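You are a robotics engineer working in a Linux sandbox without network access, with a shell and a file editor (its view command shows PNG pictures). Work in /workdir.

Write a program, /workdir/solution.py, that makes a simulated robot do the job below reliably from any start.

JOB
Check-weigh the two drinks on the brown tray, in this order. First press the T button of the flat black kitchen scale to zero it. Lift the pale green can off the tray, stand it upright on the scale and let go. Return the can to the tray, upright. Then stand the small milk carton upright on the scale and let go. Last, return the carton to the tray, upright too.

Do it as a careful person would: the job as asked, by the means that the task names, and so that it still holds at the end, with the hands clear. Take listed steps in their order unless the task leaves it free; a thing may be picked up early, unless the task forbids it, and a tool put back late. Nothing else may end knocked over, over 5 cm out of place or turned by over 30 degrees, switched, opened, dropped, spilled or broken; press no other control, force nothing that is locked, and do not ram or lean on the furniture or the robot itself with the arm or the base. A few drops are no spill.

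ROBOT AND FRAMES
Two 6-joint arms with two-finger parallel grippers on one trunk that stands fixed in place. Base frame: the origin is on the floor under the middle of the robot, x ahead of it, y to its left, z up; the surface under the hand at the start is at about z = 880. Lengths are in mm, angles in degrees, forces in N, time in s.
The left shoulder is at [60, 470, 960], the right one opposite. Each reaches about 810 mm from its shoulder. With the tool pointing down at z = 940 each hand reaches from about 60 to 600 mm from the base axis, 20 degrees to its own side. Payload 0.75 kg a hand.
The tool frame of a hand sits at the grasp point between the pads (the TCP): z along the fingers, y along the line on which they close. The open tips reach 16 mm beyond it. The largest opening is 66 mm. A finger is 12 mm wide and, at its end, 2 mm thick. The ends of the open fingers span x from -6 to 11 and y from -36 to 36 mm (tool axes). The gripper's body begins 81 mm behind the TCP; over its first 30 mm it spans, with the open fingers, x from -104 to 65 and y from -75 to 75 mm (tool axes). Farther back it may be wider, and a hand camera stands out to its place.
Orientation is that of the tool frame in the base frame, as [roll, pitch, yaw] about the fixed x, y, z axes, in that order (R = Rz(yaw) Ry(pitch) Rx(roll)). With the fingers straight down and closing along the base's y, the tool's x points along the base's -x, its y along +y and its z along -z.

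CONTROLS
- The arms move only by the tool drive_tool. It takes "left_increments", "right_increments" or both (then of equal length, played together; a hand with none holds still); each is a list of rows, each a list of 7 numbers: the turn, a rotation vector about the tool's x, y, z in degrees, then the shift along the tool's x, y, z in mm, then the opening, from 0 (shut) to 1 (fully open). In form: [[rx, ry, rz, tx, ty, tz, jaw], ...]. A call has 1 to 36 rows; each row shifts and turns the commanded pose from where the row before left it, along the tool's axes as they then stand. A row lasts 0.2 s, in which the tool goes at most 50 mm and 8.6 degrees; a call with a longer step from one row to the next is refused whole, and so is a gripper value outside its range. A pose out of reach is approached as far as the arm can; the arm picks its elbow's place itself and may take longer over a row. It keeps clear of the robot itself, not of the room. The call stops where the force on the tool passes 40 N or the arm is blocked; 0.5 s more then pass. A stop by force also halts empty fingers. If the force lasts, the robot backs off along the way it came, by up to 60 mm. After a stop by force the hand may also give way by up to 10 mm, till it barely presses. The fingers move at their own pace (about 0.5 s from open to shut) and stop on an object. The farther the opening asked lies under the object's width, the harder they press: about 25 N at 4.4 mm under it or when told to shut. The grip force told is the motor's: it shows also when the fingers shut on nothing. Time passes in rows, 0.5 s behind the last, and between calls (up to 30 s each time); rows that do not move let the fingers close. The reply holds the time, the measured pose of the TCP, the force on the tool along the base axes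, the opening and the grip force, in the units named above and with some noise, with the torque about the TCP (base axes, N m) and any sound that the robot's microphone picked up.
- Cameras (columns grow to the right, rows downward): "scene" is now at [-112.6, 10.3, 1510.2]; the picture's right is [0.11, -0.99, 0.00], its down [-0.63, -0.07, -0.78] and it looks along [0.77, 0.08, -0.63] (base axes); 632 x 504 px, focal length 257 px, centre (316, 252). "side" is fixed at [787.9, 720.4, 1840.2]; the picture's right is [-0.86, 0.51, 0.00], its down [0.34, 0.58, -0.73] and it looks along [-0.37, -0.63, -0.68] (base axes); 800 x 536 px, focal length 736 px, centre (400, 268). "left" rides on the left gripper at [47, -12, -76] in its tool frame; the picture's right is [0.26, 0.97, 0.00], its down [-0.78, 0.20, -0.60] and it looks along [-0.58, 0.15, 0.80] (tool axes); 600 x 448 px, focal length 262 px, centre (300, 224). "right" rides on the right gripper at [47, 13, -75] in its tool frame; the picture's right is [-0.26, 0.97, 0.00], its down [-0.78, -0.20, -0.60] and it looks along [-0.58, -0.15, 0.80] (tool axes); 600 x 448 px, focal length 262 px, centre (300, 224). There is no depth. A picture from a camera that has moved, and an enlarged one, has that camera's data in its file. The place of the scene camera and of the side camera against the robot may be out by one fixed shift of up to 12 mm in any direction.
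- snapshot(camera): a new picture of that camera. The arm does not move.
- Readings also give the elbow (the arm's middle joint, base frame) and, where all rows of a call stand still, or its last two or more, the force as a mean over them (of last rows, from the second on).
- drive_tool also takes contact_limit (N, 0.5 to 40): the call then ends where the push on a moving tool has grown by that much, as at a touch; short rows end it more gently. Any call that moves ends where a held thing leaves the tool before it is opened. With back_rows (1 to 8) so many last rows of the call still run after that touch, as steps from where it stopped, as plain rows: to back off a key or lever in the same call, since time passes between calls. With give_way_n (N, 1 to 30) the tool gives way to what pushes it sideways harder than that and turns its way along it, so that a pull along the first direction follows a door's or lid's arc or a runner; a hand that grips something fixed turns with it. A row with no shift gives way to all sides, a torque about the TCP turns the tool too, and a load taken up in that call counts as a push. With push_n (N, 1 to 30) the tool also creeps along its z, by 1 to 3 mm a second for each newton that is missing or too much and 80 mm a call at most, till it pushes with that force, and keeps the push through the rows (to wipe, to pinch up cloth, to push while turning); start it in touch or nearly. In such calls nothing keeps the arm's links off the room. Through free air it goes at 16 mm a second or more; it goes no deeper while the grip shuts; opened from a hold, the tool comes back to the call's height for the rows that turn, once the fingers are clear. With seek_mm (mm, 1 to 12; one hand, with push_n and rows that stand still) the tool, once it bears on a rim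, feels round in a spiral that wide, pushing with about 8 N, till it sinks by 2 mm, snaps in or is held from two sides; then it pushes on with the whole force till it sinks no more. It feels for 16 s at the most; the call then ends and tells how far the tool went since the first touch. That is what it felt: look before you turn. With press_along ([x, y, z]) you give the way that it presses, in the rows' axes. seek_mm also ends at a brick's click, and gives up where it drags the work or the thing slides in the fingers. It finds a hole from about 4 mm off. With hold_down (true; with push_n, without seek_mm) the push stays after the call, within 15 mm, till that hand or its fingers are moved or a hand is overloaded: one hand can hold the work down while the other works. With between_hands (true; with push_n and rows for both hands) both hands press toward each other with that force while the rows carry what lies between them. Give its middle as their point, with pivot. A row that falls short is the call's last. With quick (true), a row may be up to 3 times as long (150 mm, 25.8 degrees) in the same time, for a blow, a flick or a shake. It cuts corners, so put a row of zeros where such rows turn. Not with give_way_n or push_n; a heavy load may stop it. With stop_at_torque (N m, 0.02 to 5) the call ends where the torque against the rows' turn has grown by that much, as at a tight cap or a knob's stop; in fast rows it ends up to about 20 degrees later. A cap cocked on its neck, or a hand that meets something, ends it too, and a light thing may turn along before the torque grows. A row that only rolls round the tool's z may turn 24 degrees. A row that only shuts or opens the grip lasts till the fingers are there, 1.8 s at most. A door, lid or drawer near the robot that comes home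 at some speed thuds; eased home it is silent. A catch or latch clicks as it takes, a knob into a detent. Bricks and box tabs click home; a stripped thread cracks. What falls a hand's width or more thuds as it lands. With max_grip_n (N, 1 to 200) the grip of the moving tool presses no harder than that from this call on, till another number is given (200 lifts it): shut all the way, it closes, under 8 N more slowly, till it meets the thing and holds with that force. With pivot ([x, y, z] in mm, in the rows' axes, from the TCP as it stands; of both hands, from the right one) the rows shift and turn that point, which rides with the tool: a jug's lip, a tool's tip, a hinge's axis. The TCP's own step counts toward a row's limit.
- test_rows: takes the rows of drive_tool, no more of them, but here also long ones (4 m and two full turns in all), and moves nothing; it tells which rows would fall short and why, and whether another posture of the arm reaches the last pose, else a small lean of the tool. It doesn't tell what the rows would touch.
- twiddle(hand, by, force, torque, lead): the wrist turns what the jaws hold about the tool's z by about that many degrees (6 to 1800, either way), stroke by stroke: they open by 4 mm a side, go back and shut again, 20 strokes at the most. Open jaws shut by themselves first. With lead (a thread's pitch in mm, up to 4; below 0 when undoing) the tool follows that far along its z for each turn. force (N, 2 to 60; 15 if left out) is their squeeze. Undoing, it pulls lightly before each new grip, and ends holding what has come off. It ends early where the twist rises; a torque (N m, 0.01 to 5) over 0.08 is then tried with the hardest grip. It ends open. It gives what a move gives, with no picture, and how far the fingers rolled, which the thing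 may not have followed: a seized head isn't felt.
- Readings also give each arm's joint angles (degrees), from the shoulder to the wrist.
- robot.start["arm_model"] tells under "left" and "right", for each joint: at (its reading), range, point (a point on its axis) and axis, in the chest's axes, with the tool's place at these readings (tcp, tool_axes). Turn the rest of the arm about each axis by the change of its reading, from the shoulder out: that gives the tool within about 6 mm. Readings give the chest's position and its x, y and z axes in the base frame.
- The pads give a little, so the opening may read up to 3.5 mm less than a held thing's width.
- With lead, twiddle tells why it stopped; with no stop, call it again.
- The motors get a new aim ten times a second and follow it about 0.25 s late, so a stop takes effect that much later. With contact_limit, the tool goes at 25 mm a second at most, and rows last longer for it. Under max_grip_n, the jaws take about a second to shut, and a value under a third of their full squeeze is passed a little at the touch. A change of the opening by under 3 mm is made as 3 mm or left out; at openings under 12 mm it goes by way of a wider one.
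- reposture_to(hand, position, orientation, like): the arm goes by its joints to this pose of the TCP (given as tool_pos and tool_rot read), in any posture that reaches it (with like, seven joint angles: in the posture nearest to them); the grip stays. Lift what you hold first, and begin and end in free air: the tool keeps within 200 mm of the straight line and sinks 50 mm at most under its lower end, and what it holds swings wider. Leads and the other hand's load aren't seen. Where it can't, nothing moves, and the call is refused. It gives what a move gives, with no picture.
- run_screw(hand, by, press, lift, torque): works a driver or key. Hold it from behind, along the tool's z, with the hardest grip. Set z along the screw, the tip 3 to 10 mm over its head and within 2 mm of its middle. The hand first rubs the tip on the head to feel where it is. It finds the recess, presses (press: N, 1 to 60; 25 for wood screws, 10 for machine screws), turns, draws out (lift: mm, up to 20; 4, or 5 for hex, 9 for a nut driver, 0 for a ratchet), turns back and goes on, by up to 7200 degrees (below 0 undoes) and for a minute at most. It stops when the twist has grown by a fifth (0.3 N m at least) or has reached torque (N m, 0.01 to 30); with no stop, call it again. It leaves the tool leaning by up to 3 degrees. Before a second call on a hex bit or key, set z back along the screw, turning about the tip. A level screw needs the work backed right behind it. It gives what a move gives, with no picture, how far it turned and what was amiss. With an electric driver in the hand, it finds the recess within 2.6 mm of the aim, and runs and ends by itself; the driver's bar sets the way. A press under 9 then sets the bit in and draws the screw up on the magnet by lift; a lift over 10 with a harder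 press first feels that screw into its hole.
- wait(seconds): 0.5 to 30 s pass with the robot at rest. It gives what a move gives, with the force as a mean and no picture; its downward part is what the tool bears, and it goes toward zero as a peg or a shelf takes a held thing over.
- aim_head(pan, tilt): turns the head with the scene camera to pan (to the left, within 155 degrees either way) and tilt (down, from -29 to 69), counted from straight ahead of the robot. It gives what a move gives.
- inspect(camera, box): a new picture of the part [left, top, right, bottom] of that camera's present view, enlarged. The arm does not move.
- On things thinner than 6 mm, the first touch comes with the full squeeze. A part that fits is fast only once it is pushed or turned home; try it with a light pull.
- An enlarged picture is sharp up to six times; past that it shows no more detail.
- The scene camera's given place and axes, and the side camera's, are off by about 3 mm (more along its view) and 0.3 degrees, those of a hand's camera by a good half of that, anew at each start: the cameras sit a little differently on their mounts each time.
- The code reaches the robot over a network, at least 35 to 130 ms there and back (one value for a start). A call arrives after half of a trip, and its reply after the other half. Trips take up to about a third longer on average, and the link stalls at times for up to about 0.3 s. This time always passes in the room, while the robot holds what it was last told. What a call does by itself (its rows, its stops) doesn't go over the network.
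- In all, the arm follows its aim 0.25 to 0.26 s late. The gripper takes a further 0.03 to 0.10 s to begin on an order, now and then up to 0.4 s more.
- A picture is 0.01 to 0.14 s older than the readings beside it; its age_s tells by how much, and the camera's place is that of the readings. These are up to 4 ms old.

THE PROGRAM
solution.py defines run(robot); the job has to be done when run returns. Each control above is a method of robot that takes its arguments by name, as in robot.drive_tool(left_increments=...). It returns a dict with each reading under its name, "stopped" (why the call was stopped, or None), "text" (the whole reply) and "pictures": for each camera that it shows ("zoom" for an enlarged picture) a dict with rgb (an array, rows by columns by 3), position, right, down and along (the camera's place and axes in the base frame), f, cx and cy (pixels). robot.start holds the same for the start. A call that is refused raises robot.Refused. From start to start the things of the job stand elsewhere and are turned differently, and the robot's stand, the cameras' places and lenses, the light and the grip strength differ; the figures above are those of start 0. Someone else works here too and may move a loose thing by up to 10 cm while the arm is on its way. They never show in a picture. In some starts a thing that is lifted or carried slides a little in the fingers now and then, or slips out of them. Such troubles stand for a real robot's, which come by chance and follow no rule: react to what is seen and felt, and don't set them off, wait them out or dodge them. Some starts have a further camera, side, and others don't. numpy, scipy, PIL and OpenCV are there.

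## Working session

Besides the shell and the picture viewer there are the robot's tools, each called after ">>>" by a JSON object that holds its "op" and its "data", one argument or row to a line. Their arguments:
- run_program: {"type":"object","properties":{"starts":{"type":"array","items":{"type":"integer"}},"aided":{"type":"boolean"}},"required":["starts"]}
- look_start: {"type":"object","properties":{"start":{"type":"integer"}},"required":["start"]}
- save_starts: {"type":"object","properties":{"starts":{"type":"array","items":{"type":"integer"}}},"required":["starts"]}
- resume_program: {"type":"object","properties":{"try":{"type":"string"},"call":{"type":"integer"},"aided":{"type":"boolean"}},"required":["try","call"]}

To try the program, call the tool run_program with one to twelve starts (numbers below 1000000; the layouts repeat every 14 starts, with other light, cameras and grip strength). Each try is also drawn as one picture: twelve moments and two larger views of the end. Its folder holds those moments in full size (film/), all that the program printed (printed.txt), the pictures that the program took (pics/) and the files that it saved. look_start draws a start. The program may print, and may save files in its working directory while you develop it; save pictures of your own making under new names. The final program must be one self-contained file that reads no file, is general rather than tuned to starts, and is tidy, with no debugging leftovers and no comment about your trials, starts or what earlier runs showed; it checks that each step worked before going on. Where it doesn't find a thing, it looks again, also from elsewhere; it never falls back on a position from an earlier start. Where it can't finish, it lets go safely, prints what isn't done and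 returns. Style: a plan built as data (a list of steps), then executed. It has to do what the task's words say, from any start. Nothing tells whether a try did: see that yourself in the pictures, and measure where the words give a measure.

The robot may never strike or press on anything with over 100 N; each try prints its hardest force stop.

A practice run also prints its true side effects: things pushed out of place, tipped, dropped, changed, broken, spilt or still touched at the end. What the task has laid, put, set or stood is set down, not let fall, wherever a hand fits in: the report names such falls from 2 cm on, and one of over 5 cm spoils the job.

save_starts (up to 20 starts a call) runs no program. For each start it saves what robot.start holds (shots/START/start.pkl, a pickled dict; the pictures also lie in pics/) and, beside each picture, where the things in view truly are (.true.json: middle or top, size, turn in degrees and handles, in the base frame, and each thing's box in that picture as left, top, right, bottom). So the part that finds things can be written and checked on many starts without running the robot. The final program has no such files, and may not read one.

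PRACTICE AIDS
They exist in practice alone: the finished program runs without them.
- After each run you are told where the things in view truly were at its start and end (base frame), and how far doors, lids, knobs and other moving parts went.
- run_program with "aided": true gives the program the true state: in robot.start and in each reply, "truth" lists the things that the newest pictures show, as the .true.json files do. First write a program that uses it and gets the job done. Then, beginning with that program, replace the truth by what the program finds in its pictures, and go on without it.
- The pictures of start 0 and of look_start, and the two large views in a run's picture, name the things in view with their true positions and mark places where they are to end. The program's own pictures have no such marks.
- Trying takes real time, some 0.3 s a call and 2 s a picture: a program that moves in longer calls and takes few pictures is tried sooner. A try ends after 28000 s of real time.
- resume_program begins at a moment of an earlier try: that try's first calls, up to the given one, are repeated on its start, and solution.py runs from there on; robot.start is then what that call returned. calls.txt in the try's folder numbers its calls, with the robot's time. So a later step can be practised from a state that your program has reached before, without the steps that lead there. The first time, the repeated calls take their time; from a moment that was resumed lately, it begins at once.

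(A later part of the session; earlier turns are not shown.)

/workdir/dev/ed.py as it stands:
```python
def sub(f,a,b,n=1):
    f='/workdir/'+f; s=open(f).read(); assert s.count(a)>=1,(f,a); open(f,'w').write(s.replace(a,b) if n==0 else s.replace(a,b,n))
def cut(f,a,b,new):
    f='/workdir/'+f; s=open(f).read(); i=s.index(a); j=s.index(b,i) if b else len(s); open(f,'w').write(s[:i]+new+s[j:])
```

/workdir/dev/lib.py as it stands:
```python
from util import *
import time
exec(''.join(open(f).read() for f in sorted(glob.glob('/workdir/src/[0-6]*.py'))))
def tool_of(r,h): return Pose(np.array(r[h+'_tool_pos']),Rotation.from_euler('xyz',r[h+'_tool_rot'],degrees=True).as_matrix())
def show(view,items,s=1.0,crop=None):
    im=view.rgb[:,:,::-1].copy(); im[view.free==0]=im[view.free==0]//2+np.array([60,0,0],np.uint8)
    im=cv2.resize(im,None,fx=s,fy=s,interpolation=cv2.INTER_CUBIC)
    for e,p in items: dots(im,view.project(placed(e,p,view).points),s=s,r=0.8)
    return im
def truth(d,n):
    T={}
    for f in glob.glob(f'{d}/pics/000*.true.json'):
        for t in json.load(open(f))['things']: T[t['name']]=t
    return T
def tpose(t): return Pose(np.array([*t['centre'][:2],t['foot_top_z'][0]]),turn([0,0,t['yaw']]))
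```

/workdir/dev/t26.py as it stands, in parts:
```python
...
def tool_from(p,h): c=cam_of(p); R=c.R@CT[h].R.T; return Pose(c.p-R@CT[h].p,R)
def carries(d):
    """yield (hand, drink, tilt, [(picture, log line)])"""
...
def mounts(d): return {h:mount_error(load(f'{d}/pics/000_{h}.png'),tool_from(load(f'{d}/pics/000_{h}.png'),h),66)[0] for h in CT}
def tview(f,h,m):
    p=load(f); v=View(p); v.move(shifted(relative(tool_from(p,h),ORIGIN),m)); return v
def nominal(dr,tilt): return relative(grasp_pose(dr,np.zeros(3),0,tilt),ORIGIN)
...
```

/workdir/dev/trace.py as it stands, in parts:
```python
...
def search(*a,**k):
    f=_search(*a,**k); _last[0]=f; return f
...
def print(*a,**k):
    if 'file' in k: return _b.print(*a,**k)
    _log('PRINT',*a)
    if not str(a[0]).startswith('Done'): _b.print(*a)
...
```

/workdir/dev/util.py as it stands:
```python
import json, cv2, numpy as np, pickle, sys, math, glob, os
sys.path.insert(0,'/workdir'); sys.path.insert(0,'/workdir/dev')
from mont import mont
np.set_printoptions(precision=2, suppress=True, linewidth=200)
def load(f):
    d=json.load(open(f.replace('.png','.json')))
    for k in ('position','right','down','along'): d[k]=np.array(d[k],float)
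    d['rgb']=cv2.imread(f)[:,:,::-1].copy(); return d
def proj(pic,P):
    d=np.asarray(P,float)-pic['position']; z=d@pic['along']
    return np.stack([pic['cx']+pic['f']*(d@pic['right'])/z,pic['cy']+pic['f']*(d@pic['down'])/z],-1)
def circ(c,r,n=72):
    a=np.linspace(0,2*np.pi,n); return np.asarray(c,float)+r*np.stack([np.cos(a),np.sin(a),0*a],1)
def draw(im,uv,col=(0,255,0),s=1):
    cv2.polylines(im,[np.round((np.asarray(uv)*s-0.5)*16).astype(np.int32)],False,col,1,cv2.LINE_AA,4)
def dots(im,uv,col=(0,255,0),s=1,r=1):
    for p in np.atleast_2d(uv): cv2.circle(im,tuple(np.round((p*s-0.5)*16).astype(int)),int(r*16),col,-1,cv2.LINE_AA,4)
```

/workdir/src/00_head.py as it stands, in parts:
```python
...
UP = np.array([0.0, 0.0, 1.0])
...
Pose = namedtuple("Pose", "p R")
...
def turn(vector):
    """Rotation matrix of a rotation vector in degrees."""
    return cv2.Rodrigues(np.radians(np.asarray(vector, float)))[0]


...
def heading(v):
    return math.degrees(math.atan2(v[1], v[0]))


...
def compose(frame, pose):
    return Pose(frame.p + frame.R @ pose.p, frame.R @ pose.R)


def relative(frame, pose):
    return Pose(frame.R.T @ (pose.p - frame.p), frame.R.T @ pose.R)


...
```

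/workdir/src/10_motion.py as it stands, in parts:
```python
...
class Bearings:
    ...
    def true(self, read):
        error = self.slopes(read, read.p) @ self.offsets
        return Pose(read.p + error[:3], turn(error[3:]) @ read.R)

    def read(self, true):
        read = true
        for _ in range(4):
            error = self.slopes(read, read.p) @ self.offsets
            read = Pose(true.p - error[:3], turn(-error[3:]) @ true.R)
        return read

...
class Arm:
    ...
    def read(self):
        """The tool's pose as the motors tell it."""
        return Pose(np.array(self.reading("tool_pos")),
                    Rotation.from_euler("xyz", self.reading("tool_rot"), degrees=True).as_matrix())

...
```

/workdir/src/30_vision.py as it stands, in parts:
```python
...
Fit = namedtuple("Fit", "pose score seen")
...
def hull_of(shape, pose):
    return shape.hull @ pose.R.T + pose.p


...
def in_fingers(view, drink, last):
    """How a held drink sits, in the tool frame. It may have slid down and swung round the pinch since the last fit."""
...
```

```bash
cd /workdir && grep -n "take\|inhand\|sink\|set down\|new route\|jaws" runs/022_start114/trace.txt | cut -c1-190 | head -120
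```

```text
7:   34 #23 PRINT Done: take bearings with the left hand.
12:   51 #34 PRINT Done: take bearings with the right hand.
19:   65 #42     sink z 924.8 f 5.4
20:   66 #43     sink z 922.1 f 5.9
22:   68 #44     sink z 919.8 f 6.5
23:   70 #45     sink z 919.4 f 12.5
27:   79 #51 take can right az 66 74
35:   98 #59   jaws right 0.5 9 -> 57.0 6.5 at [-0.5  2.2 -0.8] [-0.4 -0.1 -0.3]
36:   98 #60    inhand can grasp fit 0.50 low 884 lean 0 held 884 | true low 884 tilt 0 w 57.0 6.5 f [4. 4. 0.] xy [486. 116.] firm
39:  101 #63    inhand can same fit 0.51 low 897 lean -0 held 897 | true low 898 tilt 0 w 57.0 6.5 f [ 2.  4. -7.] xy [486. 116.] firm
43:  107 #68    inhand can same fit 0.51 low 908 lean -0 held 908 | true low 909 tilt 0 w 57.0 7.2 f [15. 18. -7.] xy [489.  98.] firm
46:  111 #71    inhand can same fit 0.50 low 912 lean -1 held 913 | true low 913 tilt 0 w 57.0 6.1 f [14. 18. -6.] xy [487.  80.] firm
48:  113 #73    inhand can same fit 0.48 low 912 lean -1 held 913 | true low 913 tilt 0 w 57.0 7.0 f [14. 17. -5.] xy [486.  61.] firm
50:  115 #75    inhand can same fit 0.47 low 911 lean -1 held 912 | true low 913 tilt 0 w 57.0 7.1 f [14. 16. -4.] xy [487.  41.] firm
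52:  116 #77    inhand can same fit 0.48 low 913 lean 0 held 913 | true low 914 tilt 0 w 57.0 7.4 f [15. 15. -5.] xy [486.  21.] firm
54:  119 #79    inhand can SHIFT fit 0.55 low 917 lean 16 held 917 | true low 910 tilt 3 w 55.8 7.9 f [12. 12. -7.] xy [471. -30.] firm
55:  119 #79   new route 10 [484.5 101.7 884. ] tilt 78 upright 90
57:  122 #81    inhand can same fit 0.57 low 912 lean 12 held 912 | true low 903 tilt 6 w 55.8 7.5 f [13. 14. -4.] xy [473. -32.] firm
60:  126 #85    inhand can same fit 0.53 low 916 lean 12 held 916 | true low 906 tilt 7 w 55.8 8.2 f [-12. -13.   2.] xy [475. -11.] firm
62:  128 #87    inhand can same fit 0.52 low 914 lean 12 held 914 | true low 904 tilt 7 w 55.8 7.8 f [-13. -14.   1.] xy [476.   6.] firm
64:  130 #89    inhand can same fit 0.54 low 914 lean 12 held 914 | true low 904 tilt 7 w 55.8 8.3 f [-14. -14.   2.] xy [480.  26.] firm
66:  132 #91    inhand can same fit 0.54 low 914 lean 12 held 914 | true low 904 tilt 7 w 55.8 7.4 f [-15. -15.   1.] xy [483.  44.] firm
68:  134 #93    inhand can same fit 0.53 low 913 lean 9 held 913 | true low 903 tilt 7 w 55.8 8.0 f [-17. -17.   2.] xy [485.  61.] firm
70:  137 #95    inhand can same fit 0.58 low 914 lean 8 held 913 | true low 903 tilt 7 w 55.8 7.5 f [-17. -17.   3.] xy [487.  80.] firm
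72:  139 #97    inhand can SHIFT fit 0.76 low 923 lean 28 held 923 | true low 903 tilt 7 w 55.8 8.3 f [-17. -19.   2.] xy [476.  61.] firm
73:  139 #97   new route 5 [484.9 101.9 884. ] tilt 86 upright 106
75:  144 #99    inhand can same fit 0.78 low 913 lean 20 held 913 | true low 894 tilt 15 w 55.8 7.3 f [16. 18. -7.] xy [476.  60.] firm
78:  148 #103    inhand can same fit 0.78 low 914 lean 19 held 915 | true low 895 tilt 15 w 55.8 8.0 f [-14. -18.   4.] xy [480.  74.] firm
80:  152 #105    inhand can same fit 0.78 low 914 lean 20 held 914 | true low 894 tilt 15 w 55.8 8.0 f [-5. -6.  4.] xy [483.  87.] firm
82:  153 #107    inhand can same fit 0.76 low 903 lean 20 held 903 | true low 883 tilt 14 w 55.8 7.7 f [-12. -14.   6.] xy [477.  92.] firm
84:  153 #109 set down [484.9 101.9 884. ] az 77 tcp z 973.4 width 55.8 [ 49.  68.   0.  25.  85.  31. -93.]
86:  159 #111     sink z 989.9 f 9.9
88:  162 #113   jaws right 1.0 200 -> 65.8 0.0 
92:  178 #120 take can left az -34 40
100:  198 #129   jaws left 0.5 9 -> 59.7 6.5 at [-0.7  2.  -0.4] [-0.1 -0.2 -0.3]
101:  198 #130    inhand can grasp fit 0.67 low 884 lean 0 held 884 | true low 884 tilt 0 w 59.7 6.5 f [ 2. -0.  0.] xy [497. 170.] firm
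104:  202 #133    inhand can same fit 0.66 low 895 lean 1 held 895 | true low 895 tilt 1 w 59.7 6.5 f [ 1. -1. -9.] xy [495. 171.] firm
108:  205 #137    inhand can same fit 0.64 low 898 lean 0 held 899 | true low 899 tilt 0 w 59.7 6.3 f [-13.  10.  -3.] xy [497. 152.] firm
110:  207 #139    inhand can same fit 0.65 low 897 lean 0 held 898 | true low 897 tilt 0 w 59.7 7.0 f [-13.  10.  -3.] xy [492. 133.] firm
112:  209 #141    inhand can same fit 0.63 low 895 lean 0 held 896 | true low 896 tilt 0 w 59.7 6.7 f [-13.  11.  -1.] xy [487. 117.] firm
114:  211 #143    inhand can same fit 0.63 low 895 lean 1 held 895 | true low 895 tilt 0 w 59.7 6.0 f [ 13. -10.  -2.] xy [466. 113.] firm
116:  213 #145    inhand can same fit 0.63 low 895 lean 1 held 896 | true low 896 tilt 0 w 59.7 6.6 f [ 15. -12.  -1.] xy [447. 112.] firm
118:  215 #147    inhand can same fit 0.63 low 897 lean 0 held 897 | true low 897 tilt 1 w 59.7 6.5 f [ 14. -12.  -2.] xy [426. 108.] firm
121:  218 #150    inhand can same fit 0.67 low 899 lean 1 held 899 | true low 899 tilt 0 w 59.7 6.6 f [ 14. -12.  -1.] xy [406. 108.] firm
123:  220 #152    inhand can same fit 0.66 low 903 lean 0 held 903 | true low 903 tilt 0 w 59.7 5.9 f [ 13. -11.  -4.] xy [389. 104.] firm
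125:  222 #154    inhand can same fit 0.66 low 902 lean 1 held 903 | true low 903 tilt 0 w 59.7 6.9 f [ 6. -5. -6.] xy [368. 103.] firm
128:  222 #156 set down [368.9 101.7 884. ] az -62 tcp z 956.9 width 59.7 [ 46.   7.   0. 107.  23.  30. -32.]
130:  227 #158     sink z 964.0 f 6.8
131:  228 #159     sink z 960.2 f 6.7
132:  230 #160     sink z 957.3 f 6.7
133:  232 #161     sink z 956.7 f 9.1
134:  233 #162     sink z 956.0 f 10.4
136:  236 #164   jaws left 1.0 200 -> 65.6 0.1 
140:  248 #171 take can right az 61 48
148:  265 #179   jaws right 0.5 9 -> 59.3 5.5 at [2.7 0.3 5.7] [-0.1  0.9  0. ]
149:  265 #180    inhand can grasp fit 0.57 low 884 lean -0 held 884 | true low 884 tilt 0 w 59.3 5.5 f [ 4.  8. -0.] xy [372. 101.] firm
151:  267 #182    inhand can same fit 0.56 low 905 lean -0 held 905 | true low 905 tilt 0 w 59.3 5.3 f [ 0. -0. -8.] xy [373. 101.] firm
155:  272 #187    inhand can same fit 0.58 low 908 lean -0 held 908 | true low 908 tilt 0 w 59.3 5.8 f [12. 22.  1.] xy [379.  82.] firm
158:  276 #190    inhand can same fit 0.59 low 913 lean 0 held 913 | true low 912 tilt 0 w 59.3 5.6 f [12. 21.  1.] xy [385.  65.] firm
160:  278 #192    inhand can same fit 0.61 low 919 lean 1 held 913 | true low 913 tilt 0 w 59.3 5.3 f [12. 20.  1.] xy [393.  46.] firm
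162:  280 #194    inhand can same fit 0.60 low 917 lean 1 held 911 | true low 911 tilt 0 w 59.3 5.8 f [11. 18.  0.] xy [399.  26.] firm
164:  282 #196    inhand can same fit 0.58 low 919 lean 1 held 913 | true low 913 tilt 0 w 59.3 5.8 f [10. 16. -0.] xy [406.  10.] firm
166:  284 #198    inhand can same fit 0.57 low 917 lean 1 held 911 | true low 911 tilt 0 w 59.3 5.5 f [13. 16. -1.] xy [413. -10.] firm
168:  286 #200    inhand can same fit 0.56 low 917 lean -2 held 911 | true low 911 tilt 0 w 59.3 5.3 f [12. 15. -1.] xy [419. -28.] firm
170:  288 #202    inhand can same fit 0.58 low 919 lean 1 held 913 | true low 911 tilt 2 w 58.1 6.7 f [10. 11. -3.] xy [427. -46.] firm
172:  290 #204    inhand can same fit 0.56 low 918 lean 2 held 913 | true low 911 tilt 1 w 58.1 6.4 f [13. 13. -3.] xy [433. -64.] firm
174:  292 #206    inhand can same fit 0.56 low 922 lean -1 held 912 | true low 909 tilt 2 w 58.1 6.6 f [12. 12. -3.] xy [439. -82.] firm
176:  294 #208    inhand can same fit 0.54 low 931 lean -1 held 914 | true low 912 tilt 1 w 58.1 6.8 f [13. 12. -2.] xy [ 449. -101.] firm
178:  297 #210    inhand can same fit 0.58 low 927 lean -0 held 911 | true low 909 tilt 1 w 58.1 6.3 f [10. 10. -3.] xy [ 453. -120.] firm
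180:  299 #212    inhand can same fit 0.57 low 927 lean -1 held 913 | true low 911 tilt 2 w 58.1 6.4 f [13. 10. -2.] xy [ 461. -139.] firm
182:  301 #214    inhand can same fit 0.57 low 928 lean -1 held 913 | true low 911 tilt 2 w 58.1 6.3 f [10.  9. -2.] xy [ 469. -157.] firm
184:  303 #216    inhand can same fit 0.55 low 927 lean -1 held 914 | true low 912 tilt 1 w 58.1 7.0 f [10.  7. -4.] xy [ 475. -173.] firm
186:  305 #218    inhand can same fit 0.54 low 918 lean 0 held 912 | true low 910 tilt 1 w 58.1 6.9 f [10.  7. -5.] xy [ 481. -194.] firm
188:  305 #220 set down [ 481.5 -193.3  898. ] az 57 tcp z 967.9 width 58.1 [ 26.  13.   0. 102.  46.  34. -71.]
190:  310 #222     sink z 975.0 f 6.0
191:  312 #223     sink z 971.9 f 5.9
192:  313 #224     sink z 969.6 f 6.3
193:  315 #225     sink z 969.6 f 8.4
194:  316 #226     sink z 968.4 f 9.9
196:  319 #228   jaws right 1.0 200 -> 66.0 0.1 
202:  332 #235 take can right az 71 55
210:  350 #244   jaws right 0.5 9 -> 58.0 7.8 at [-0.6  0.6 -0.2] [-0.2  0.2 -0.3]
211:  350 #245    inhand can grasp fit 0.55 low 898 lean -0 held 898 | true low 898 tilt 0 w 58.0 7.8 f [0. 2. 1.] xy [ 479. -196.] firm
214:  353 #248    inhand can same fit 0.53 low 912 lean 1 held 911 | true low 911 tilt 1 w 58.0 8.2 f [ 0.  2. -8.] xy [ 478. -199.] firm
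217:  357 #252    inhand can same fit 0.56 low 914 lean 0 held 913 | true low 913 tilt 0 w 58.0 8.1 f [-12.  -8.   0.] xy [ 482. -179.] firm
219:  358 #254    inhand can same fit 0.57 low 913 lean 0 held 912 | true low 912 tilt 0 w 58.0 7.8 f [-12.  -8.  -1.] xy [ 479. -162.] firm
221:  360 #256    inhand can same fit 0.52 low 913 lean -1 held 912 | true low 912 tilt 0 w 58.0 7.9 f [-11.  -9.  -0.] xy [ 477. -143.] firm
223:  363 #258    inhand can same fit 0.51 low 913 lean -2 held 912 | true low 912 tilt 0 w 58.0 8.3 f [-9. -6.  2.] xy [ 475. -125.] firm
225:  365 #260    inhand can same fit 0.53 low 914 lean -2 held 913 | true low 913 tilt 0 w 58.0 7.5 f [-12. -10.  -1.] xy [ 476. -104.] firm
227:  367 #262    inhand can same fit 0.51 low 912 lean -2 held 911 | true low 912 tilt 0 w 58.0 7.4 f [-10. -10.  -0.] xy [470. -85.] firm
229:  368 #264    inhand can same fit 0.49 low 913 lean -3 held 912 | true low 912 tilt 0 w 58.0 7.7 f [-11. -11.  -0.] xy [470. -68.] firm
231:  370 #266    inhand can same fit 0.58 low 913 lean -1 held 912 | true low 913 tilt 0 w 58.0 8.4 f [-12. -12.   1.] xy [468. -47.] firm
233:  372 #268    inhand can same fit 0.55 low 912 lean -1 held 911 | true low 912 tilt 0 w 58.0 7.6 f [-12. -11.   0.] xy [466. -31.] firm
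235:  374 #270    inhand can same fit 0.55 low 914 lean 0 held 913 | true low 913 tilt 0 w 58.0 8.8 f [-12. -13.  -1.] xy [465. -10.] firm
237:  376 #272    inhand can same fit 0.55 low 913 lean 0 held 912 | true low 912 tilt 0 w 58.0 8.6 f [-12. -13.  -0.] xy [462.   7.] firm
239:  378 #274    inhand can same fit 0.58 low 913 lean 0 held 912 | true low 913 tilt 0 w 58.0 8.4 f [-13. -16.  -2.] xy [461.  27.] firm
241:  380 #276    inhand can same fit 0.57 low 913 lean 0 held 912 | true low 912 tilt 0 w 58.0 8.0 f [ -7. -10.   0.] xy [460.  44.] firm
243:  382 #278    inhand can same fit 0.58 low 911 lean 1 held 910 | true low 911 tilt 1 w 58.0 7.3 f [-14. -18.  -3.] xy [458.  62.] firm
245:  384 #280    inhand can same fit 0.57 low 911 lean 0 held 911 | true low 911 tilt 0 w 58.0 7.9 f [-15. -22.  -3.] xy [457.  82.] firm
247:  386 #282    inhand can same fit 0.56 low 904 lean 0 held 903 | true low 904 tilt 0 w 58.0 7.7 f [-14. -24.  -4.] xy [455. 101.] firm
249:  386 #284 set down [455.9 101.9 884. ] az 55 tcp z 964.1 width 58.0 [56. 47.  0. 47.  0. 34. -7.]
251:  391 #286     sink z 972.7 f 5.5
252:  393 #287     sink z 969.5 f 4.4
253:  394 #288     sink z 966.0 f 5.3
254:  396 #289     sink z 963.5 f 6.8
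255:  397 #290     sink z 963.8 f 7.8
256:  399 #291     sink z 963.9 f 8.0
258:  402 #293   jaws right 1.0 200 -> 66.0 0.1 
264:  416 #300 take carton left az 1 62
272:  433 #309   jaws left 0.5 14 -> 56.8 13.5 at [2.8 1.1 4.5] [-0.2  0.8  0.3]
273:  433 #310    inhand carton grasp fit 0.67 low 884 lean -0 held 884 | true low 884 tilt 0 w 56.8 13.5 f [-2.  0. -0.] xy [486. 250.] firm
275:  436 #312    inhand carton same fit 0.66 low 911 lean 0 held 911 | true low 911 tilt 1 w 56.8 13.4 f [  2.  -1. -14.] xy [486. 251.] firm
278:  438 #316    inhand carton same fit 0.66 low 913 lean 0 held 913 | true low 913 tilt 0 w 56.8 13.0 f [ 11. -11.  -9.] xy [470. 240.] firm
280:  440 #318    inhand carton same fit 0.66 low 909 lean 0 held 909 | true low 909 tilt 0 w 56.8 13.6 f [ 11. -12.  -8.] xy [453. 235.] firm
282:  442 #320    inhand carton same fit 0.69 low 902 lean 0 held 902 | true low 902 tilt 1 w 56.8 13.1 f [  9. -11.  -8.] xy [437. 225.] firm
284:  444 #322    inhand carton same fit 0.68 low 895 lean 0 held 896 | true low 896 tilt 1 w 56.8 13.8 f [  9. -12.  -9.] xy [420. 214.] firm
286:  446 #324    inhand carton same fit 0.67 low 895 lean 0 held 895 | true low 895 tilt 1 w 56.8 13.4 f [ 10. -12.  -8.] xy [404. 207.] firm
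288:  448 #326    inhand carton same fit 0.65 low 896 lean 0 held 897 | true low 897 tilt 0 w 56.8 13.0 f [  9. -12.  -9.] xy [388. 199.] firm
291:  451 #329    inhand carton same fit 0.68 low 908 lean 0 held 909 | true low 908 tilt 0 w 56.8 13.5 f [  8. -12.  -8.] xy [371. 190.] firm
294:  454 #332    inhand carton same fit 0.68 low 912 lean 0 held 912 | true low 912 tilt 0 w 56.8 12.9 f [  6. -12.  -7.] xy [355. 181.] firm
```

```bash
cd /workdir && python3 dev/t26.py runs/022_start114 0 0 6 7 8 15 16 | cut -c1-150 && cp v/a.png v/a0.png && python3 dev/t26.py runs/022_start114 2 0 5 9 12 13 17 | cut -c1-150
```

```text
/075_right.png 0.54/0.75(-1 -1 -0°) inhand can grasp fit 0.50 low 884 lean 0 held 884 | true low 884 tilt 0 w 57.0 6.5 f [4. 4. 0.]
/078_right.png 0.54/0.75(-1 -0 -0°) inhand can same fit 0.51 low 897 lean -0 held 897 | true low 898 tilt 0 w 57.0 6.5 f [ 2.  4. -
/084_right.png 0.56/0.75(-1 +0 -0°) inhand can same fit 0.51 low 908 lean -0 held 908 | true low 909 tilt 0 w 57.0 7.2 f [15. 18. -
/088_right.png 0.56/0.75(-1 +0 -0°) inhand can same fit 0.50 low 912 lean -1 held 913 | true low 913 tilt 0 w 57.0 6.1 f [14. 18. -
/090_right.png 0.55/0.75(-1 +0 -0°) inhand can same fit 0.48 low 912 lean -1 held 913 | true low 913 tilt 0 w 57.0 7.0 f [14. 17. -
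/092_right.png 0.56/0.75(-1 +0 -0°) inhand can same fit 0.47 low 911 lean -1 held 912 | true low 913 tilt 0 w 57.0 7.1 f [14. 16. -
/094_right.png 0.54/0.75(-1 +0 -0°) inhand can same fit 0.48 low 913 lean 0 held 913 | true low 914 tilt 0 w 57.0 7.4 f [15. 15. -5
/097_right.png 0.57/0.73(-1 +7 -1°) inhand can SHIFT fit 0.55 low 917 lean 16 held 917 | true low 910 tilt 3 w 55.8 7.9 f [12. 12. 
/099_right.png 0.57/0.73(-1 +7 -1°) inhand can same fit 0.57 low 912 lean 12 held 912 | true low 903 tilt 6 w 55.8 7.5 f [13. 14. -
/104_right.png 0.61/0.72(-2 +6 -4°) inhand can same fit 0.53 low 916 lean 12 held 916 | true low 906 tilt 7 w 55.8 8.2 f [-12. -13.
/106_right.png 0.58/0.72(-2 +6 -4°) inhand can same fit 0.52 low 914 lean 12 held 914 | true low 904 tilt 7 w 55.8 7.8 f [-13. -14.
/108_right.png 0.59/0.72(-2 +6 -4°) inhand can same fit 0.54 low 914 lean 12 held 914 | true low 904 tilt 7 w 55.8 8.3 f [-14. -14.
/110_right.png 0.59/0.72(-2 +6 -4°) inhand can same fit 0.54 low 914 lean 12 held 914 | true low 904 tilt 7 w 55.8 7.4 f [-15. -15.
/113_right.png 0.58/0.72(-2 +6 -4°) inhand can same fit 0.53 low 913 lean 9 held 913 | true low 903 tilt 7 w 55.8 8.0 f [-17. -17. 
/115_right.png 0.57/0.71(-2 +6 -4°) inhand can same fit 0.58 low 914 lean 8 held 913 | true low 903 tilt 7 w 55.8 7.5 f [-17. -17. 
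/117_right.png 0.59/0.71(-2 +6 -4°) inhand can SHIFT fit 0.76 low 923 lean 28 held 923 | true low 903 tilt 7 w 55.8 8.3 f [-17. -19
/120_right.png 0.59/0.72(-2 +6 -4°) inhand can same fit 0.78 low 913 lean 20 held 913 | true low 894 tilt 15 w 55.8 7.3 f [16. 18. 
/124_right.png 0.58/0.72(-2 +6 -4°) inhand can same fit 0.78 low 914 lean 19 held 915 | true low 895 tilt 15 w 55.8 8.0 f [-14. -18
/127_right.png 0.56/0.72(-2 +6 -4°) inhand can same fit 0.78 low 914 lean 20 held 914 | true low 894 tilt 15 w 55.8 8.0 f [-5. -6. 
/129_right.png 0.56/0.72(-2 +6 -4°) inhand can same fit 0.76 low 903 lean 20 held 903 | true low 883 tilt 14 w 55.8 7.7 f [-12. -14
/211_right.png 0.57/0.74(+2 +3 -1°) inhand can grasp fit 0.57 low 884 lean -0 held 884 | true low 884 tilt 0 w 59.3 5.5 f [ 4.  8. 
/213_right.png 0.56/0.74(+2 +3 -1°) inhand can same fit 0.56 low 905 lean -0 held 905 | true low 905 tilt 0 w 59.3 5.3 f [ 0. -0. -
/219_right.png 0.58/0.74(+2 +3 -1°) inhand can same fit 0.58 low 908 lean -0 held 908 | true low 908 tilt 0 w 59.3 5.8 f [12. 22.  
/222_right.png 0.59/0.74(+2 +3 -1°) inhand can same fit 0.59 low 913 lean 0 held 913 | true low 912 tilt 0 w 59.3 5.6 f [12. 21.  1
/224_right.png 0.58/0.74(+2 +3 -1°) inhand can same fit 0.61 low 919 lean 1 held 913 | true low 913 tilt 0 w 59.3 5.3 f [12. 20.  1
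/226_right.png 0.57/0.74(+2 +3 -1°) inhand can same fit 0.60 low 917 lean 1 held 911 | true low 911 tilt 0 w 59.3 5.8 f [11. 18.  0
/228_right.png 0.56/0.74(+2 +3 -1°) inhand can same fit 0.58 low 919 lean 1 held 913 | true low 913 tilt 0 w 59.3 5.8 f [10. 16. -0
/230_right.png 0.56/0.74(+2 +3 -1°) inhand can same fit 0.57 low 917 lean 1 held 911 | true low 911 tilt 0 w 59.3 5.5 f [13. 16. -1
/233_right.png 0.58/0.73(+3 +5 -3°) inhand can same fit 0.56 low 917 lean -2 held 911 | true low 911 tilt 0 w 59.3 5.3 f [12. 15. -
/235_right.png 0.58/0.50(+1 +10 +1°) inhand can same fit 0.58 low 919 lean 1 held 913 | true low 911 tilt 2 w 58.1 6.7 f [10. 11. -3
/237_right.png 0.56/0.50(+1 +10 +2°) inhand can same fit 0.56 low 918 lean 2 held 913 | true low 911 tilt 1 w 58.1 6.4 f [13. 13. -3
/239_right.png 0.52/0.50(+1 +10 +2°) inhand can same fit 0.56 low 922 lean -1 held 912 | true low 909 tilt 2 w 58.1 6.6 f [12. 12. -
/241_right.png 0.51/0.50(+1 +10 +2°) inhand can same fit 0.54 low 931 lean -1 held 914 | true low 912 tilt 1 w 58.1 6.8 f [13. 12. -
/243_right.png 0.49/0.50(+1 +10 +2°) inhand can same fit 0.58 low 927 lean -0 held 911 | true low 909 tilt 1 w 58.1 6.3 f [10. 10. -
/245_right.png 0.55/0.47(-2 +9 -0°) inhand can same fit 0.57 low 927 lean -1 held 913 | true low 911 tilt 2 w 58.1 6.4 f [13. 10. -
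/248_right.png 0.54/0.47(-2 +8 -1°) inhand can same fit 0.57 low 928 lean -1 held 913 | true low 911 tilt 2 w 58.1 6.3 f [10.  9. -
/250_right.png 0.54/0.47(-2 +8 -1°) inhand can same fit 0.55 low 927 lean -1 held 914 | true low 912 tilt 1 w 58.1 7.0 f [10.  7. -
/252_right.png 0.54/0.47(-2 +8 -1°) inhand can same fit 0.54 low 918 lean 0 held 912 | true low 910 tilt 1 w 58.1 6.9 f [10.  7. -5
```

View /workdir/v/a.png

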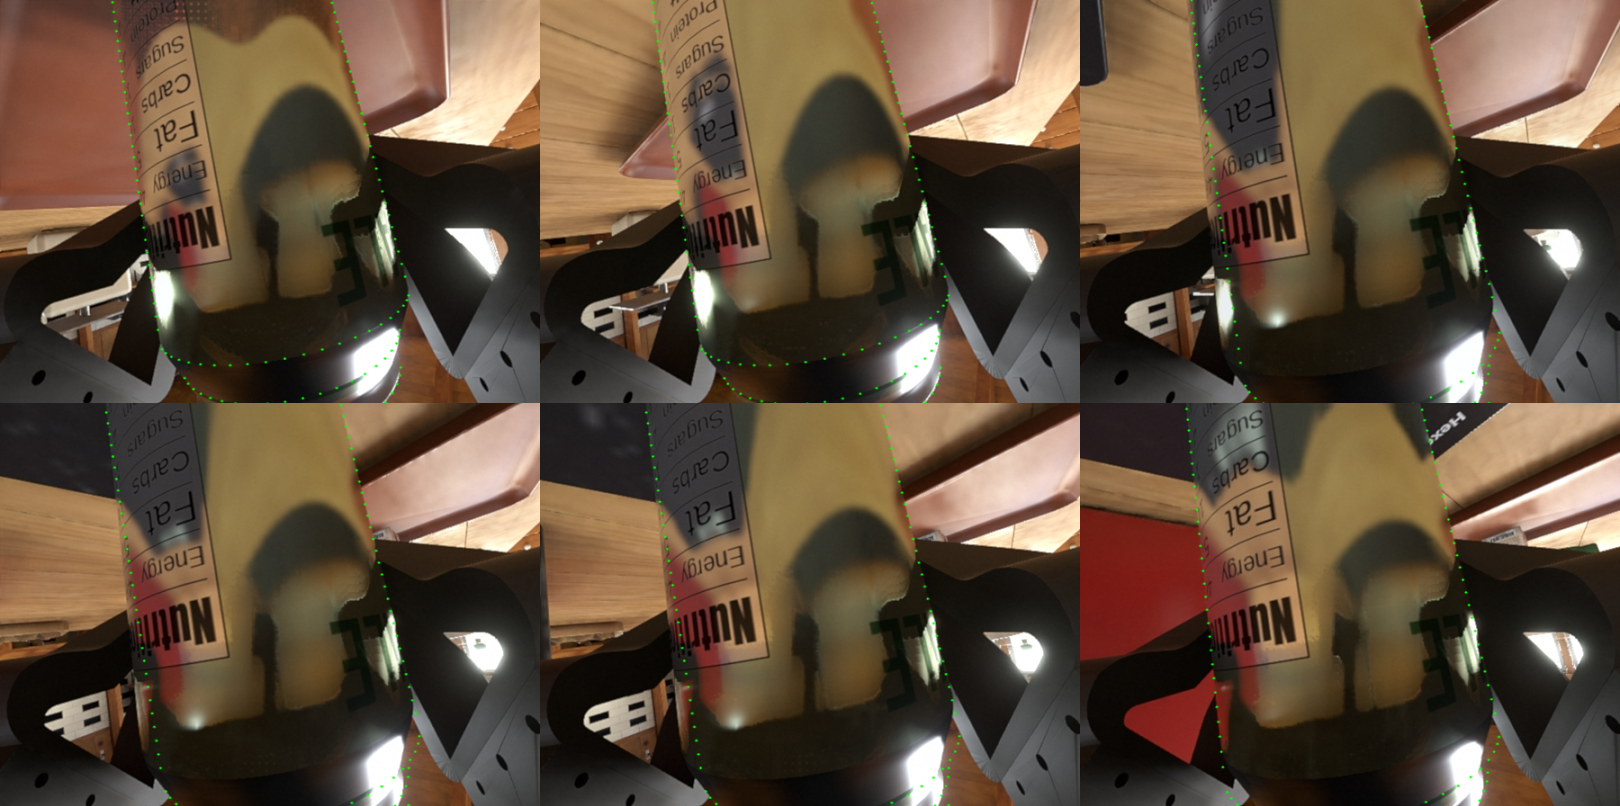

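View /workdir/v/a0.png

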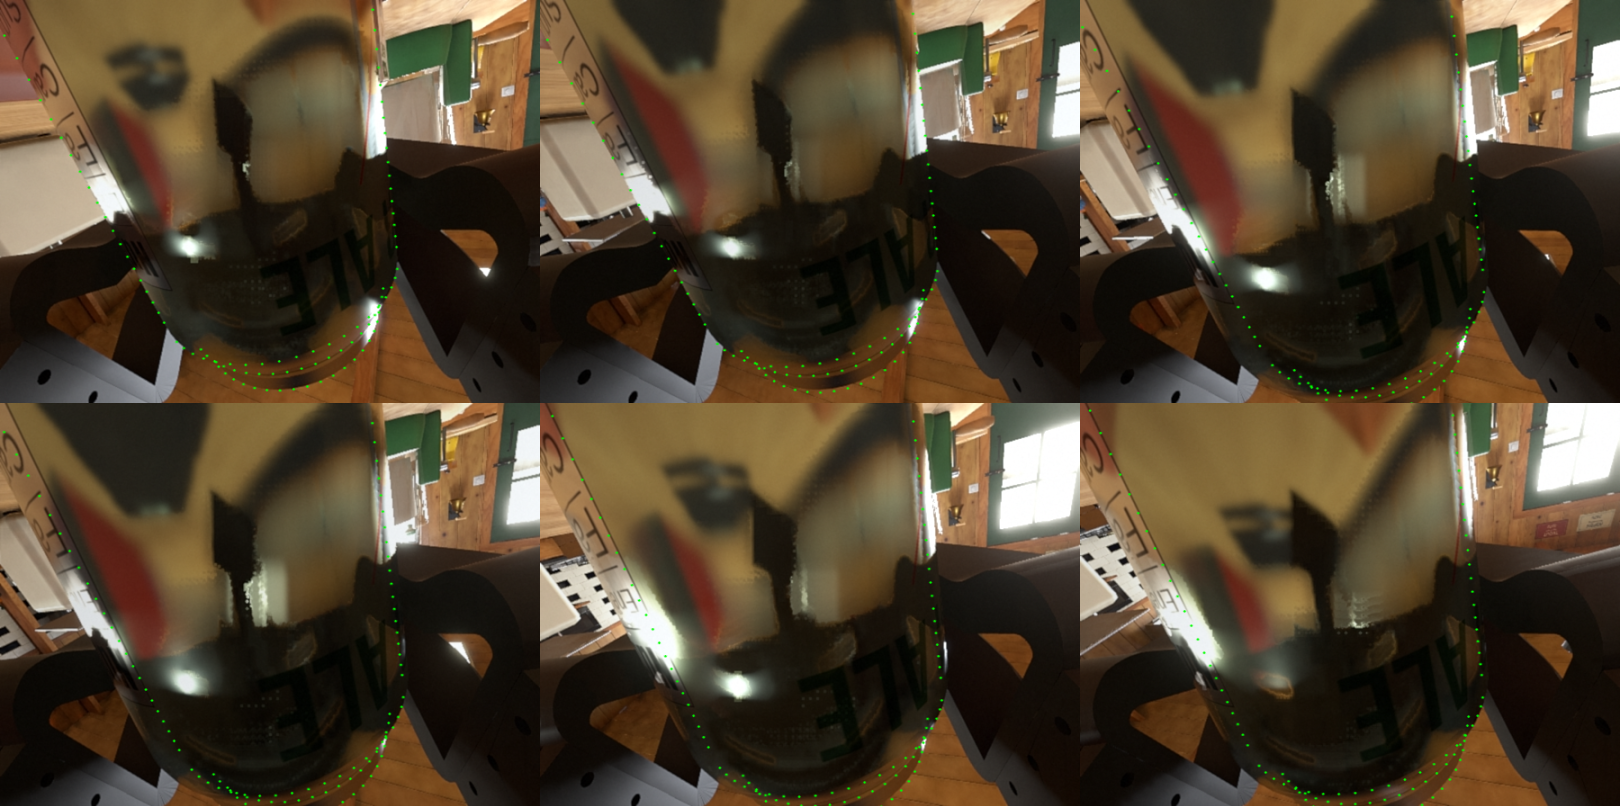

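```bash
cd /workdir && ls runs/022_start114/pics | head -20; ls runs/022_start114; cat runs/022_start114/pics/097_right.json; python3 - <<'E'
import json,glob
f=sorted(glob.glob('/workdir/runs/022_start114/pics/*.true.json'))
print(len(f))
if f: print(open(f[len(f)//5]).read()[:1500])
E
for d in runs/018* runs/019* runs/020* runs/021*; do echo $d $(grep -c inhand $d/trace.txt); done; python3 dev/summ.py runs/021* runs/018*
```

```text
000_left.json
000_left.png
000_right.json
000_right.png
000_scene.json
000_scene.png
000_side.json
000_side.png
010_scene.json
010_scene.png
011_zoom.json
011_zoom.png
012_zoom.json
012_zoom.png
013_zoom.json
013_zoom.png
014_zoom.json
014_zoom.png
017_left.json
017_left.png
calls.txt
film
film.png
pics
printed.txt
solution.py
trace.txt
{"position": [452.7, -42.3, 978.7], "right": [-0.927, 0.3392, 0.1597], "down": [0.0199, -0.3808, 0.9245], "along": [0.3744, 0.8602, 0.3462], "f": 261.7, "cx": 300.0, "cy": 224.0, "age_s": 0.02}0
runs/018_start103 29
runs/018_start104 36
runs/018_start82 4
runs/019_start82
runs/020_start82
runs/021_start0 93
runs/021_start1 11
runs/021_start2 67
021_start0   537 #422 {'carton': 0.57, 'scale': 0.71, 'can': 0.61, 'in': 0.52} clicks 1 
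   can r51/55 w58.5 INJ [SHIFT k12 t31 low 898/899 lean -1/1 w60.7 POOR] -> k16 touch -0/6
   can r18/48 w58.5 -> k14 touch -1/5
   carton l1/55 w56.8 INJ [SHIFT k13 t28 low 883/884 lean -0/0 w54.6 POOR] MOVED -> k16 touch -1/5
   carton r60/40 w56.8 MOVED -> k15 touch +1/5
   carton r16/48 w56.8 INJ [SHIFT k6 t12 low 897/898 lean -2/0 w56.8 POOR] -> k10 touch -1/6
   carton l-69/48 w57.0 INJ [SHIFT k20 t39 low 883/884 lean -0/0 w56.8 POOR] -> k22 touch -1/5
021_start1   212 #153 {'carton': 0.61, 'scale': 0.73, 'can': 0.65, 'in': 0.59} clicks 1 
   can l-2/55 w58.5 INJ
      ***   129 #87 PRINT Trying again: the can has slipped out.
      ***   212 #153 PRINT Stopped: the can cannot be found standing upright. Not done: stand the can on the scale and let go; return the ca
021_start2   491 #350 {'carton': 0.6, 'scale': 0.73, 'can': 0.57, 'in': 0.51} clicks 1 
   can r66/74 w57.4 -> k18 touch -1/6
   can r72/55 w58.3 -> k17 touch -4/6
   carton l1/62 w56.7 INJ [SHIFT k17 t40 low 883/884 lean 28/27 w57.4 POOR] -> k24 touch -1/4
   carton l-4/62 w56.7 INJ [SHIFT k8 t19 low 883/884 lean 28/27 w58.6 POOR]
      ***   394 #288    !! drive_tool stopped in row 6 (left hand): the held thing left the tool; the commanded pose is now the measured one
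      ***   394 #288 PRINT Trying again: the left arm was stopped: stopped in row 6 (left hand): the held thing left the tool; the commanded
      ***   491 #350 PRINT Stopped: the carton cannot be found standing upright. Not done: stand the carton on the scale and let go; return 
018_start103   322 #212 {'carton': 0.56, 'scale': 0.72, 'can': 0.64} clicks 1 
   can r51/55 w58.6 -> k0 touch +0/5
   can r16/48 w59.0 -> k0 touch -2/10
   carton l0/48 w56.7 -> k0 touch +0/4
   carton l-60/48 w56.7 -> k0 touch -3/6
018_start104   400 #258 {'carton': 0.61, 'scale': 0.66, 'can': 0.61} clicks 1 
   can l2/74 w57.1 -> k0 touch +1/6
   can r14/55 w58.3 -> k0 touch +5/4
   carton l1/62 w56.8
      ***   212 #135    !! drive_tool stopped in row 7 (left hand): the held thing left the tool; the commanded pose is now the measured one
      ***   212 #135 PRINT Trying again: the left arm was stopped: stopped in row 7 (left hand): the held thing left the tool; the commanded
   carton l4/68 w56.8 -> k0 touch -2/7
   carton l-43/68 w56.8
      ***   315 #203    !! drive_tool stopped in row 4 (left hand): the force on the tool passed its limit at 40 N (the readings are from af
      ***   315 #203 PRINT Trying again: the left arm was stopped: stopped in row 4 (left hand): the force on the tool passed its limit at 4
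   carton l-42/68 w56.8 -> k0 touch +5/3
018_start82   211 #146 {'carton': 0.51, 'scale': 0.72, 'can': 0.64} clicks 1 
   can l3/40 w60.5 -> k0
      ***   127 #80 PRINT Trying again: nothing was felt under the can. touch -12/14
      ***   211 #146 PRINT Stopped: the can cannot be found standing upright. Not done: stand the can on the scale and let go; return the cagrep: runs/019_start82/trace.txt: No such file or directory
grep: runs/020_start82/trace.txt: No such file or directory
```

```bash
cd /workdir && cat > dev/t27.py <<'E'
"""benchmark of the in-hand tracker: t27.py variant drink [run globs]"""
from t26 import *
from multiprocessing import Pool
import importlib
def jobs(pats,which):
    for d in sorted(sum((glob.glob('runs/'+p) for p in pats),[])):
        for n,c in enumerate(carries(d)):
            if c[1].name in which: yield d,n
def one(a):
    d,n,var=a
    import variants; f=getattr(variants,var)
    M=mounts(d); h,dr,tilt,L=list(carries(d))[n]; fit=Fit(nominal(dr,tilt),1,1); out=[]; t0=time.time()
    for k,(p,l) in enumerate(L):
        if 'REGRIP' in l: break
        m=re.search(r'true low (\d+) tilt (\d+)',l)
        v=tview(p,h,M[h]); new=f(v,dr,fit,k==0)
        if k==0 or new.score>=0.4: fit=new
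        tool=tool_from(load(p),h)
        if k==0: bias=relative(compose(tool,fit.pose),Pose(compose(tool,fit.pose).p,turn(heading(compose(tool,fit.pose).R[:,0])*UP)))
        g=compose(compose(tool,fit.pose),bias); low=hull_of(dr,g)[:,2].min(); lean=math.degrees(math.acos(min(1,g.R[2,2])))
        if k==0: z0=low-int(m[1])
        out.append((low-z0-int(m[1]),lean-int(m[2]),new.score,int(m[2])))
    o=np.array(out); i=np.abs(o[:,0]).argmax(); j=np.abs(o[:,1]).argmax()
    return d[5:],n,dr.name,tilt,len(o),o[i,0],o[j,1],o[:,2].min(),o[:,3].max(),np.abs(o[:,0]).mean(),(time.time()-t0)/len(o)
if __name__=='__main__':
    J=[(d,n,sys.argv[1]) for d,n in jobs(sys.argv[3:] or ['021*','022*'],sys.argv[2].split(','))]
    with Pool(2) as p: R=p.map(one,J,1)
    for r in R:
        if abs(r[5])>4 or abs(r[6])>4.5 or r[7]<0.4 or r[8]>5: print('%s c%d %s %d n%d  worst low %+.0f lean %+.0f  min score %.2f  max true tilt %d'%r[:9])
    print(sys.argv[1],len(R),'mean|low| %.2f'%np.mean([r[9] for r in R]),'mean worst low %.1f lean %.1f'%(np.mean([abs(r[5]) for r in R]),np.mean([abs(r[6]) for r in R])),'t %.2f'%np.mean([r[10] for r in R]))
E
cat > dev/variants.py <<'E'
from lib import *
def cur(v,dr,last,first): return in_fingers(v,dr,last)
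E
time python3 dev/t27.py cur can,carton
```

```text
021_start0 c3 carton 40 n15  worst low +3 lean +2  min score 0.39  max true tilt 1
021_start0 c4 carton 48 n10  worst low +24 lean +2  min score 0.36  max true tilt 2
021_start2 c1 can 55 n17  worst low -5 lean +2  min score 0.51  max true tilt 1
021_start2 c2 carton 62 n24  worst low -4 lean +1  min score 0.52  max true tilt 27
021_start2 c3 carton 62 n8  worst low -1 lean +1  min score 0.56  max true tilt 27
022_start103 c0 can 55 n15  worst low +6 lean +2  min score 0.56  max true tilt 1
022_start103 c1 can 48 n15  worst low -5 lean +1  min score 0.56  max true tilt 1
022_start103 c2 carton 48 n24  worst low +7 lean -1  min score 0.54  max true tilt 1
022_start103 c3 carton 48 n23  worst low -6 lean +1  min score 0.52  max true tilt 1
022_start104 c0 can 74 n18  worst low +5 lean -2  min score 0.51  max true tilt 5
022_start104 c1 can 55 n16  worst low -10 lean +3  min score 0.59  max true tilt 2
022_start104 c2 carton 62 n35  worst low -13 lean +4  min score 0.61  max true tilt 1
022_start104 c3 carton 62 n31  worst low +11 lean +1  min score 0.59  max true tilt 3
022_start110 c0 can 74 n18  worst low -7 lean +2  min score 0.50  max true tilt 1
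022_start110 c1 can 55 n17  worst low -5 lean +2  min score 0.56  max true tilt 1
022_start110 c2 carton 62 n35  worst low -5 lean -1  min score 0.59  max true tilt 1
022_start110 c4 carton 40 n16  worst low -2 lean +1  min score 0.40  max true tilt 0
022_start111 c1 can 48 n19  worst low +4 lean +8  min score 0.57  max true tilt 4
022_start111 c3 carton 40 n16  worst low -2 lean +1  min score 0.39  max true tilt 1
022_start111 c4 carton 48 n23  worst low -39 lean +1  min score 0.44  max true tilt 1
022_start113 c0 can 55 n17  worst low +7 lean +2  min score 0.57  max true tilt 1
022_start113 c1 can 55 n17  worst low -8 lean +3  min score 0.55  max true tilt 1
022_start113 c3 carton 48 n26  worst low -5 lean +1  min score 0.58  max true tilt 1
022_start114 c0 can 74 n20  worst low +14 lean +2  min score 0.54  max true tilt 15
022_start114 c2 can 48 n18  worst low +8 lean +3  min score 0.49  max true tilt 2
022_start114 c3 can 55 n18  worst low -5 lean +3  min score 0.53  max true tilt 1
022_start114 c6 carton 48 n24  worst low -3 lean +2  min score 0.40  max true tilt 1
022_start116 c0 can 62 n21  worst low -6 lean -3  min score 0.58  max true tilt 6
022_start116 c1 can 55 n16  worst low +5 lean +3  min score 0.59  max true tilt 1
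022_start116 c2 carton 55 n28  worst low -4 lean +1  min score 0.55  max true tilt 1
022_start117 c0 can 55 n17  worst low +6 lean +2  min score 0.58  max true tilt 1
022_start117 c1 can 48 n16  worst low -5 lean +2  min score 0.57  max true tilt 1
022_start117 c2 carton 62 n29  worst low +9 lean -1  min score 0.61  max true tilt 2
022_start117 c3 carton 40 n20  worst low +1 lean +2  min score 0.39  max true tilt 1
022_start118 c0 can 74 n17  worst low -5 lean +2  min score 0.57  max true tilt 1
022_start118 c1 can 55 n16  worst low -6 lean -1  min score 0.44  max true tilt 1
022_start118 c2 carton 62 n37  worst low -8 lean -3  min score 0.60  max true tilt 3
022_start118 c3 carton 62 n7  worst low +4 lean -2  min score 0.59  max true tilt 3
022_start82 c3 carton 62 n34  worst low -6 lean -1  min score 0.60  max true tilt 1
022_start82 c4 carton 62 n32  worst low +7 lean +3  min score 0.60  max true tilt 3
cur 65 mean|low| 2.52 mean worst low 5.3 lean 1.8 t 0.09
real	1m2.831s
user	1m55.645s
sys	0m6.759s
```

```bash
cd /workdir && python3 - <<'E'
import sys; sys.path.insert(0,'dev')
from ed import *
sub('dev/t27.py',"out=[]; t0=time.time()","""out=[]; t0=time.time(); corr=0; prev=None
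    if dr is Carton:
        v=tview(L[0][0],h,M[h]); fit=max((Fit(compose(fit.pose,Pose(np.zeros(3),turn(a*UP))),1,1) for a in (0,90)),key=lambda g:in_fingers(v,dr,g).score)
    if len(a)>3:
        rng=np.random.default_rng(a[3]); M[h]=M[h]+rng.normal(0,0.7,3)""")
sub('dev/t27.py',"d,n,var=a","d,n,var=a[:3]")
sub('dev/t27.py',"        if k==0: z0=low-int(m[1])","""        held=float(re.search(r'held (\\S+)',l)[1]); mine=hull_of(dr,compose(tool,nominal(dr,tilt)))[:,2].min()
        if prev is not None and 'SHIFT' not in l: corr+=(held-mine)-prev
        prev=held-mine; low+=corr
        if k==0: z0=low-int(m[1])""")
sub('dev/t27.py',"J=[(d,n,sys.argv[1]) for d,n in jobs(sys.argv[3:] or ['021*','022*'],sys.argv[2].split(','))]","J=[(d,n,sys.argv[1],s) for d,n in jobs(sys.argv[3:] or ['021*','022*'],sys.argv[2].split(',')) for s in range(int(os.environ.get('N',1)))]")
E
time python3 dev/t27.py cur carton; N=3 python3 dev/t27.py cur can
```

```text
021_start2 c2 carton 62 n24  worst low +2 lean +1  min score 0.52  max true tilt 27
021_start2 c3 carton 62 n8  worst low -2 lean +1  min score 0.57  max true tilt 27
022_start104 c3 carton 62 n31  worst low +5 lean +1  min score 0.59  max true tilt 3
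022_start118 c2 carton 62 n37  worst low +6 lean -3  min score 0.60  max true tilt 3
022_start82 c4 carton 62 n32  worst low +4 lean +3  min score 0.60  max true tilt 3
cur 32 mean|low| 1.01 mean worst low 2.3 lean 1.4 t 0.12
022_start104 c0 can 74 n18  worst low +5 lean +2  min score 0.51  max true tilt 5
022_start104 c0 can 74 n18  worst low +11 lean +2  min score 0.51  max true tilt 5
022_start104 c0 can 74 n18  worst low -5 lean +5  min score 0.51  max true tilt 5
022_start111 c1 can 48 n19  worst low -5 lean +9  min score 0.57  max true tilt 4
022_start114 c0 can 74 n20  worst low +9 lean +2  min score 0.54  max true tilt 15
022_start114 c0 can 74 n20  worst low +9 lean +2  min score 0.54  max true tilt 15
022_start114 c0 can 74 n20  worst low +9 lean +2  min score 0.54  max true tilt 15
022_start114 c2 can 48 n18  worst low +8 lean +3  min score 0.49  max true tilt 2
022_start114 c2 can 48 n18  worst low +8 lean +3  min score 0.49  max true tilt 2
022_start114 c2 can 48 n18  worst low +6 lean +3  min score 0.49  max true tilt 2
022_start116 c0 can 62 n21  worst low +6 lean -3  min score 0.58  max true tilt 6
022_start116 c0 can 62 n21  worst low +6 lean -3  min score 0.58  max true tilt 6
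022_start116 c0 can 62 n21  worst low +4 lean +2  min score 0.58  max true tilt 6
022_start118 c1 can 55 n16  worst low +1 lean +5  min score 0.42  max true tilt 1
cur 99 mean|low| 1.08 mean worst low 2.4 lean 2.1 t 0.09
real	0m42.834s
user	1m19.470s
sys	0m4.442s
```

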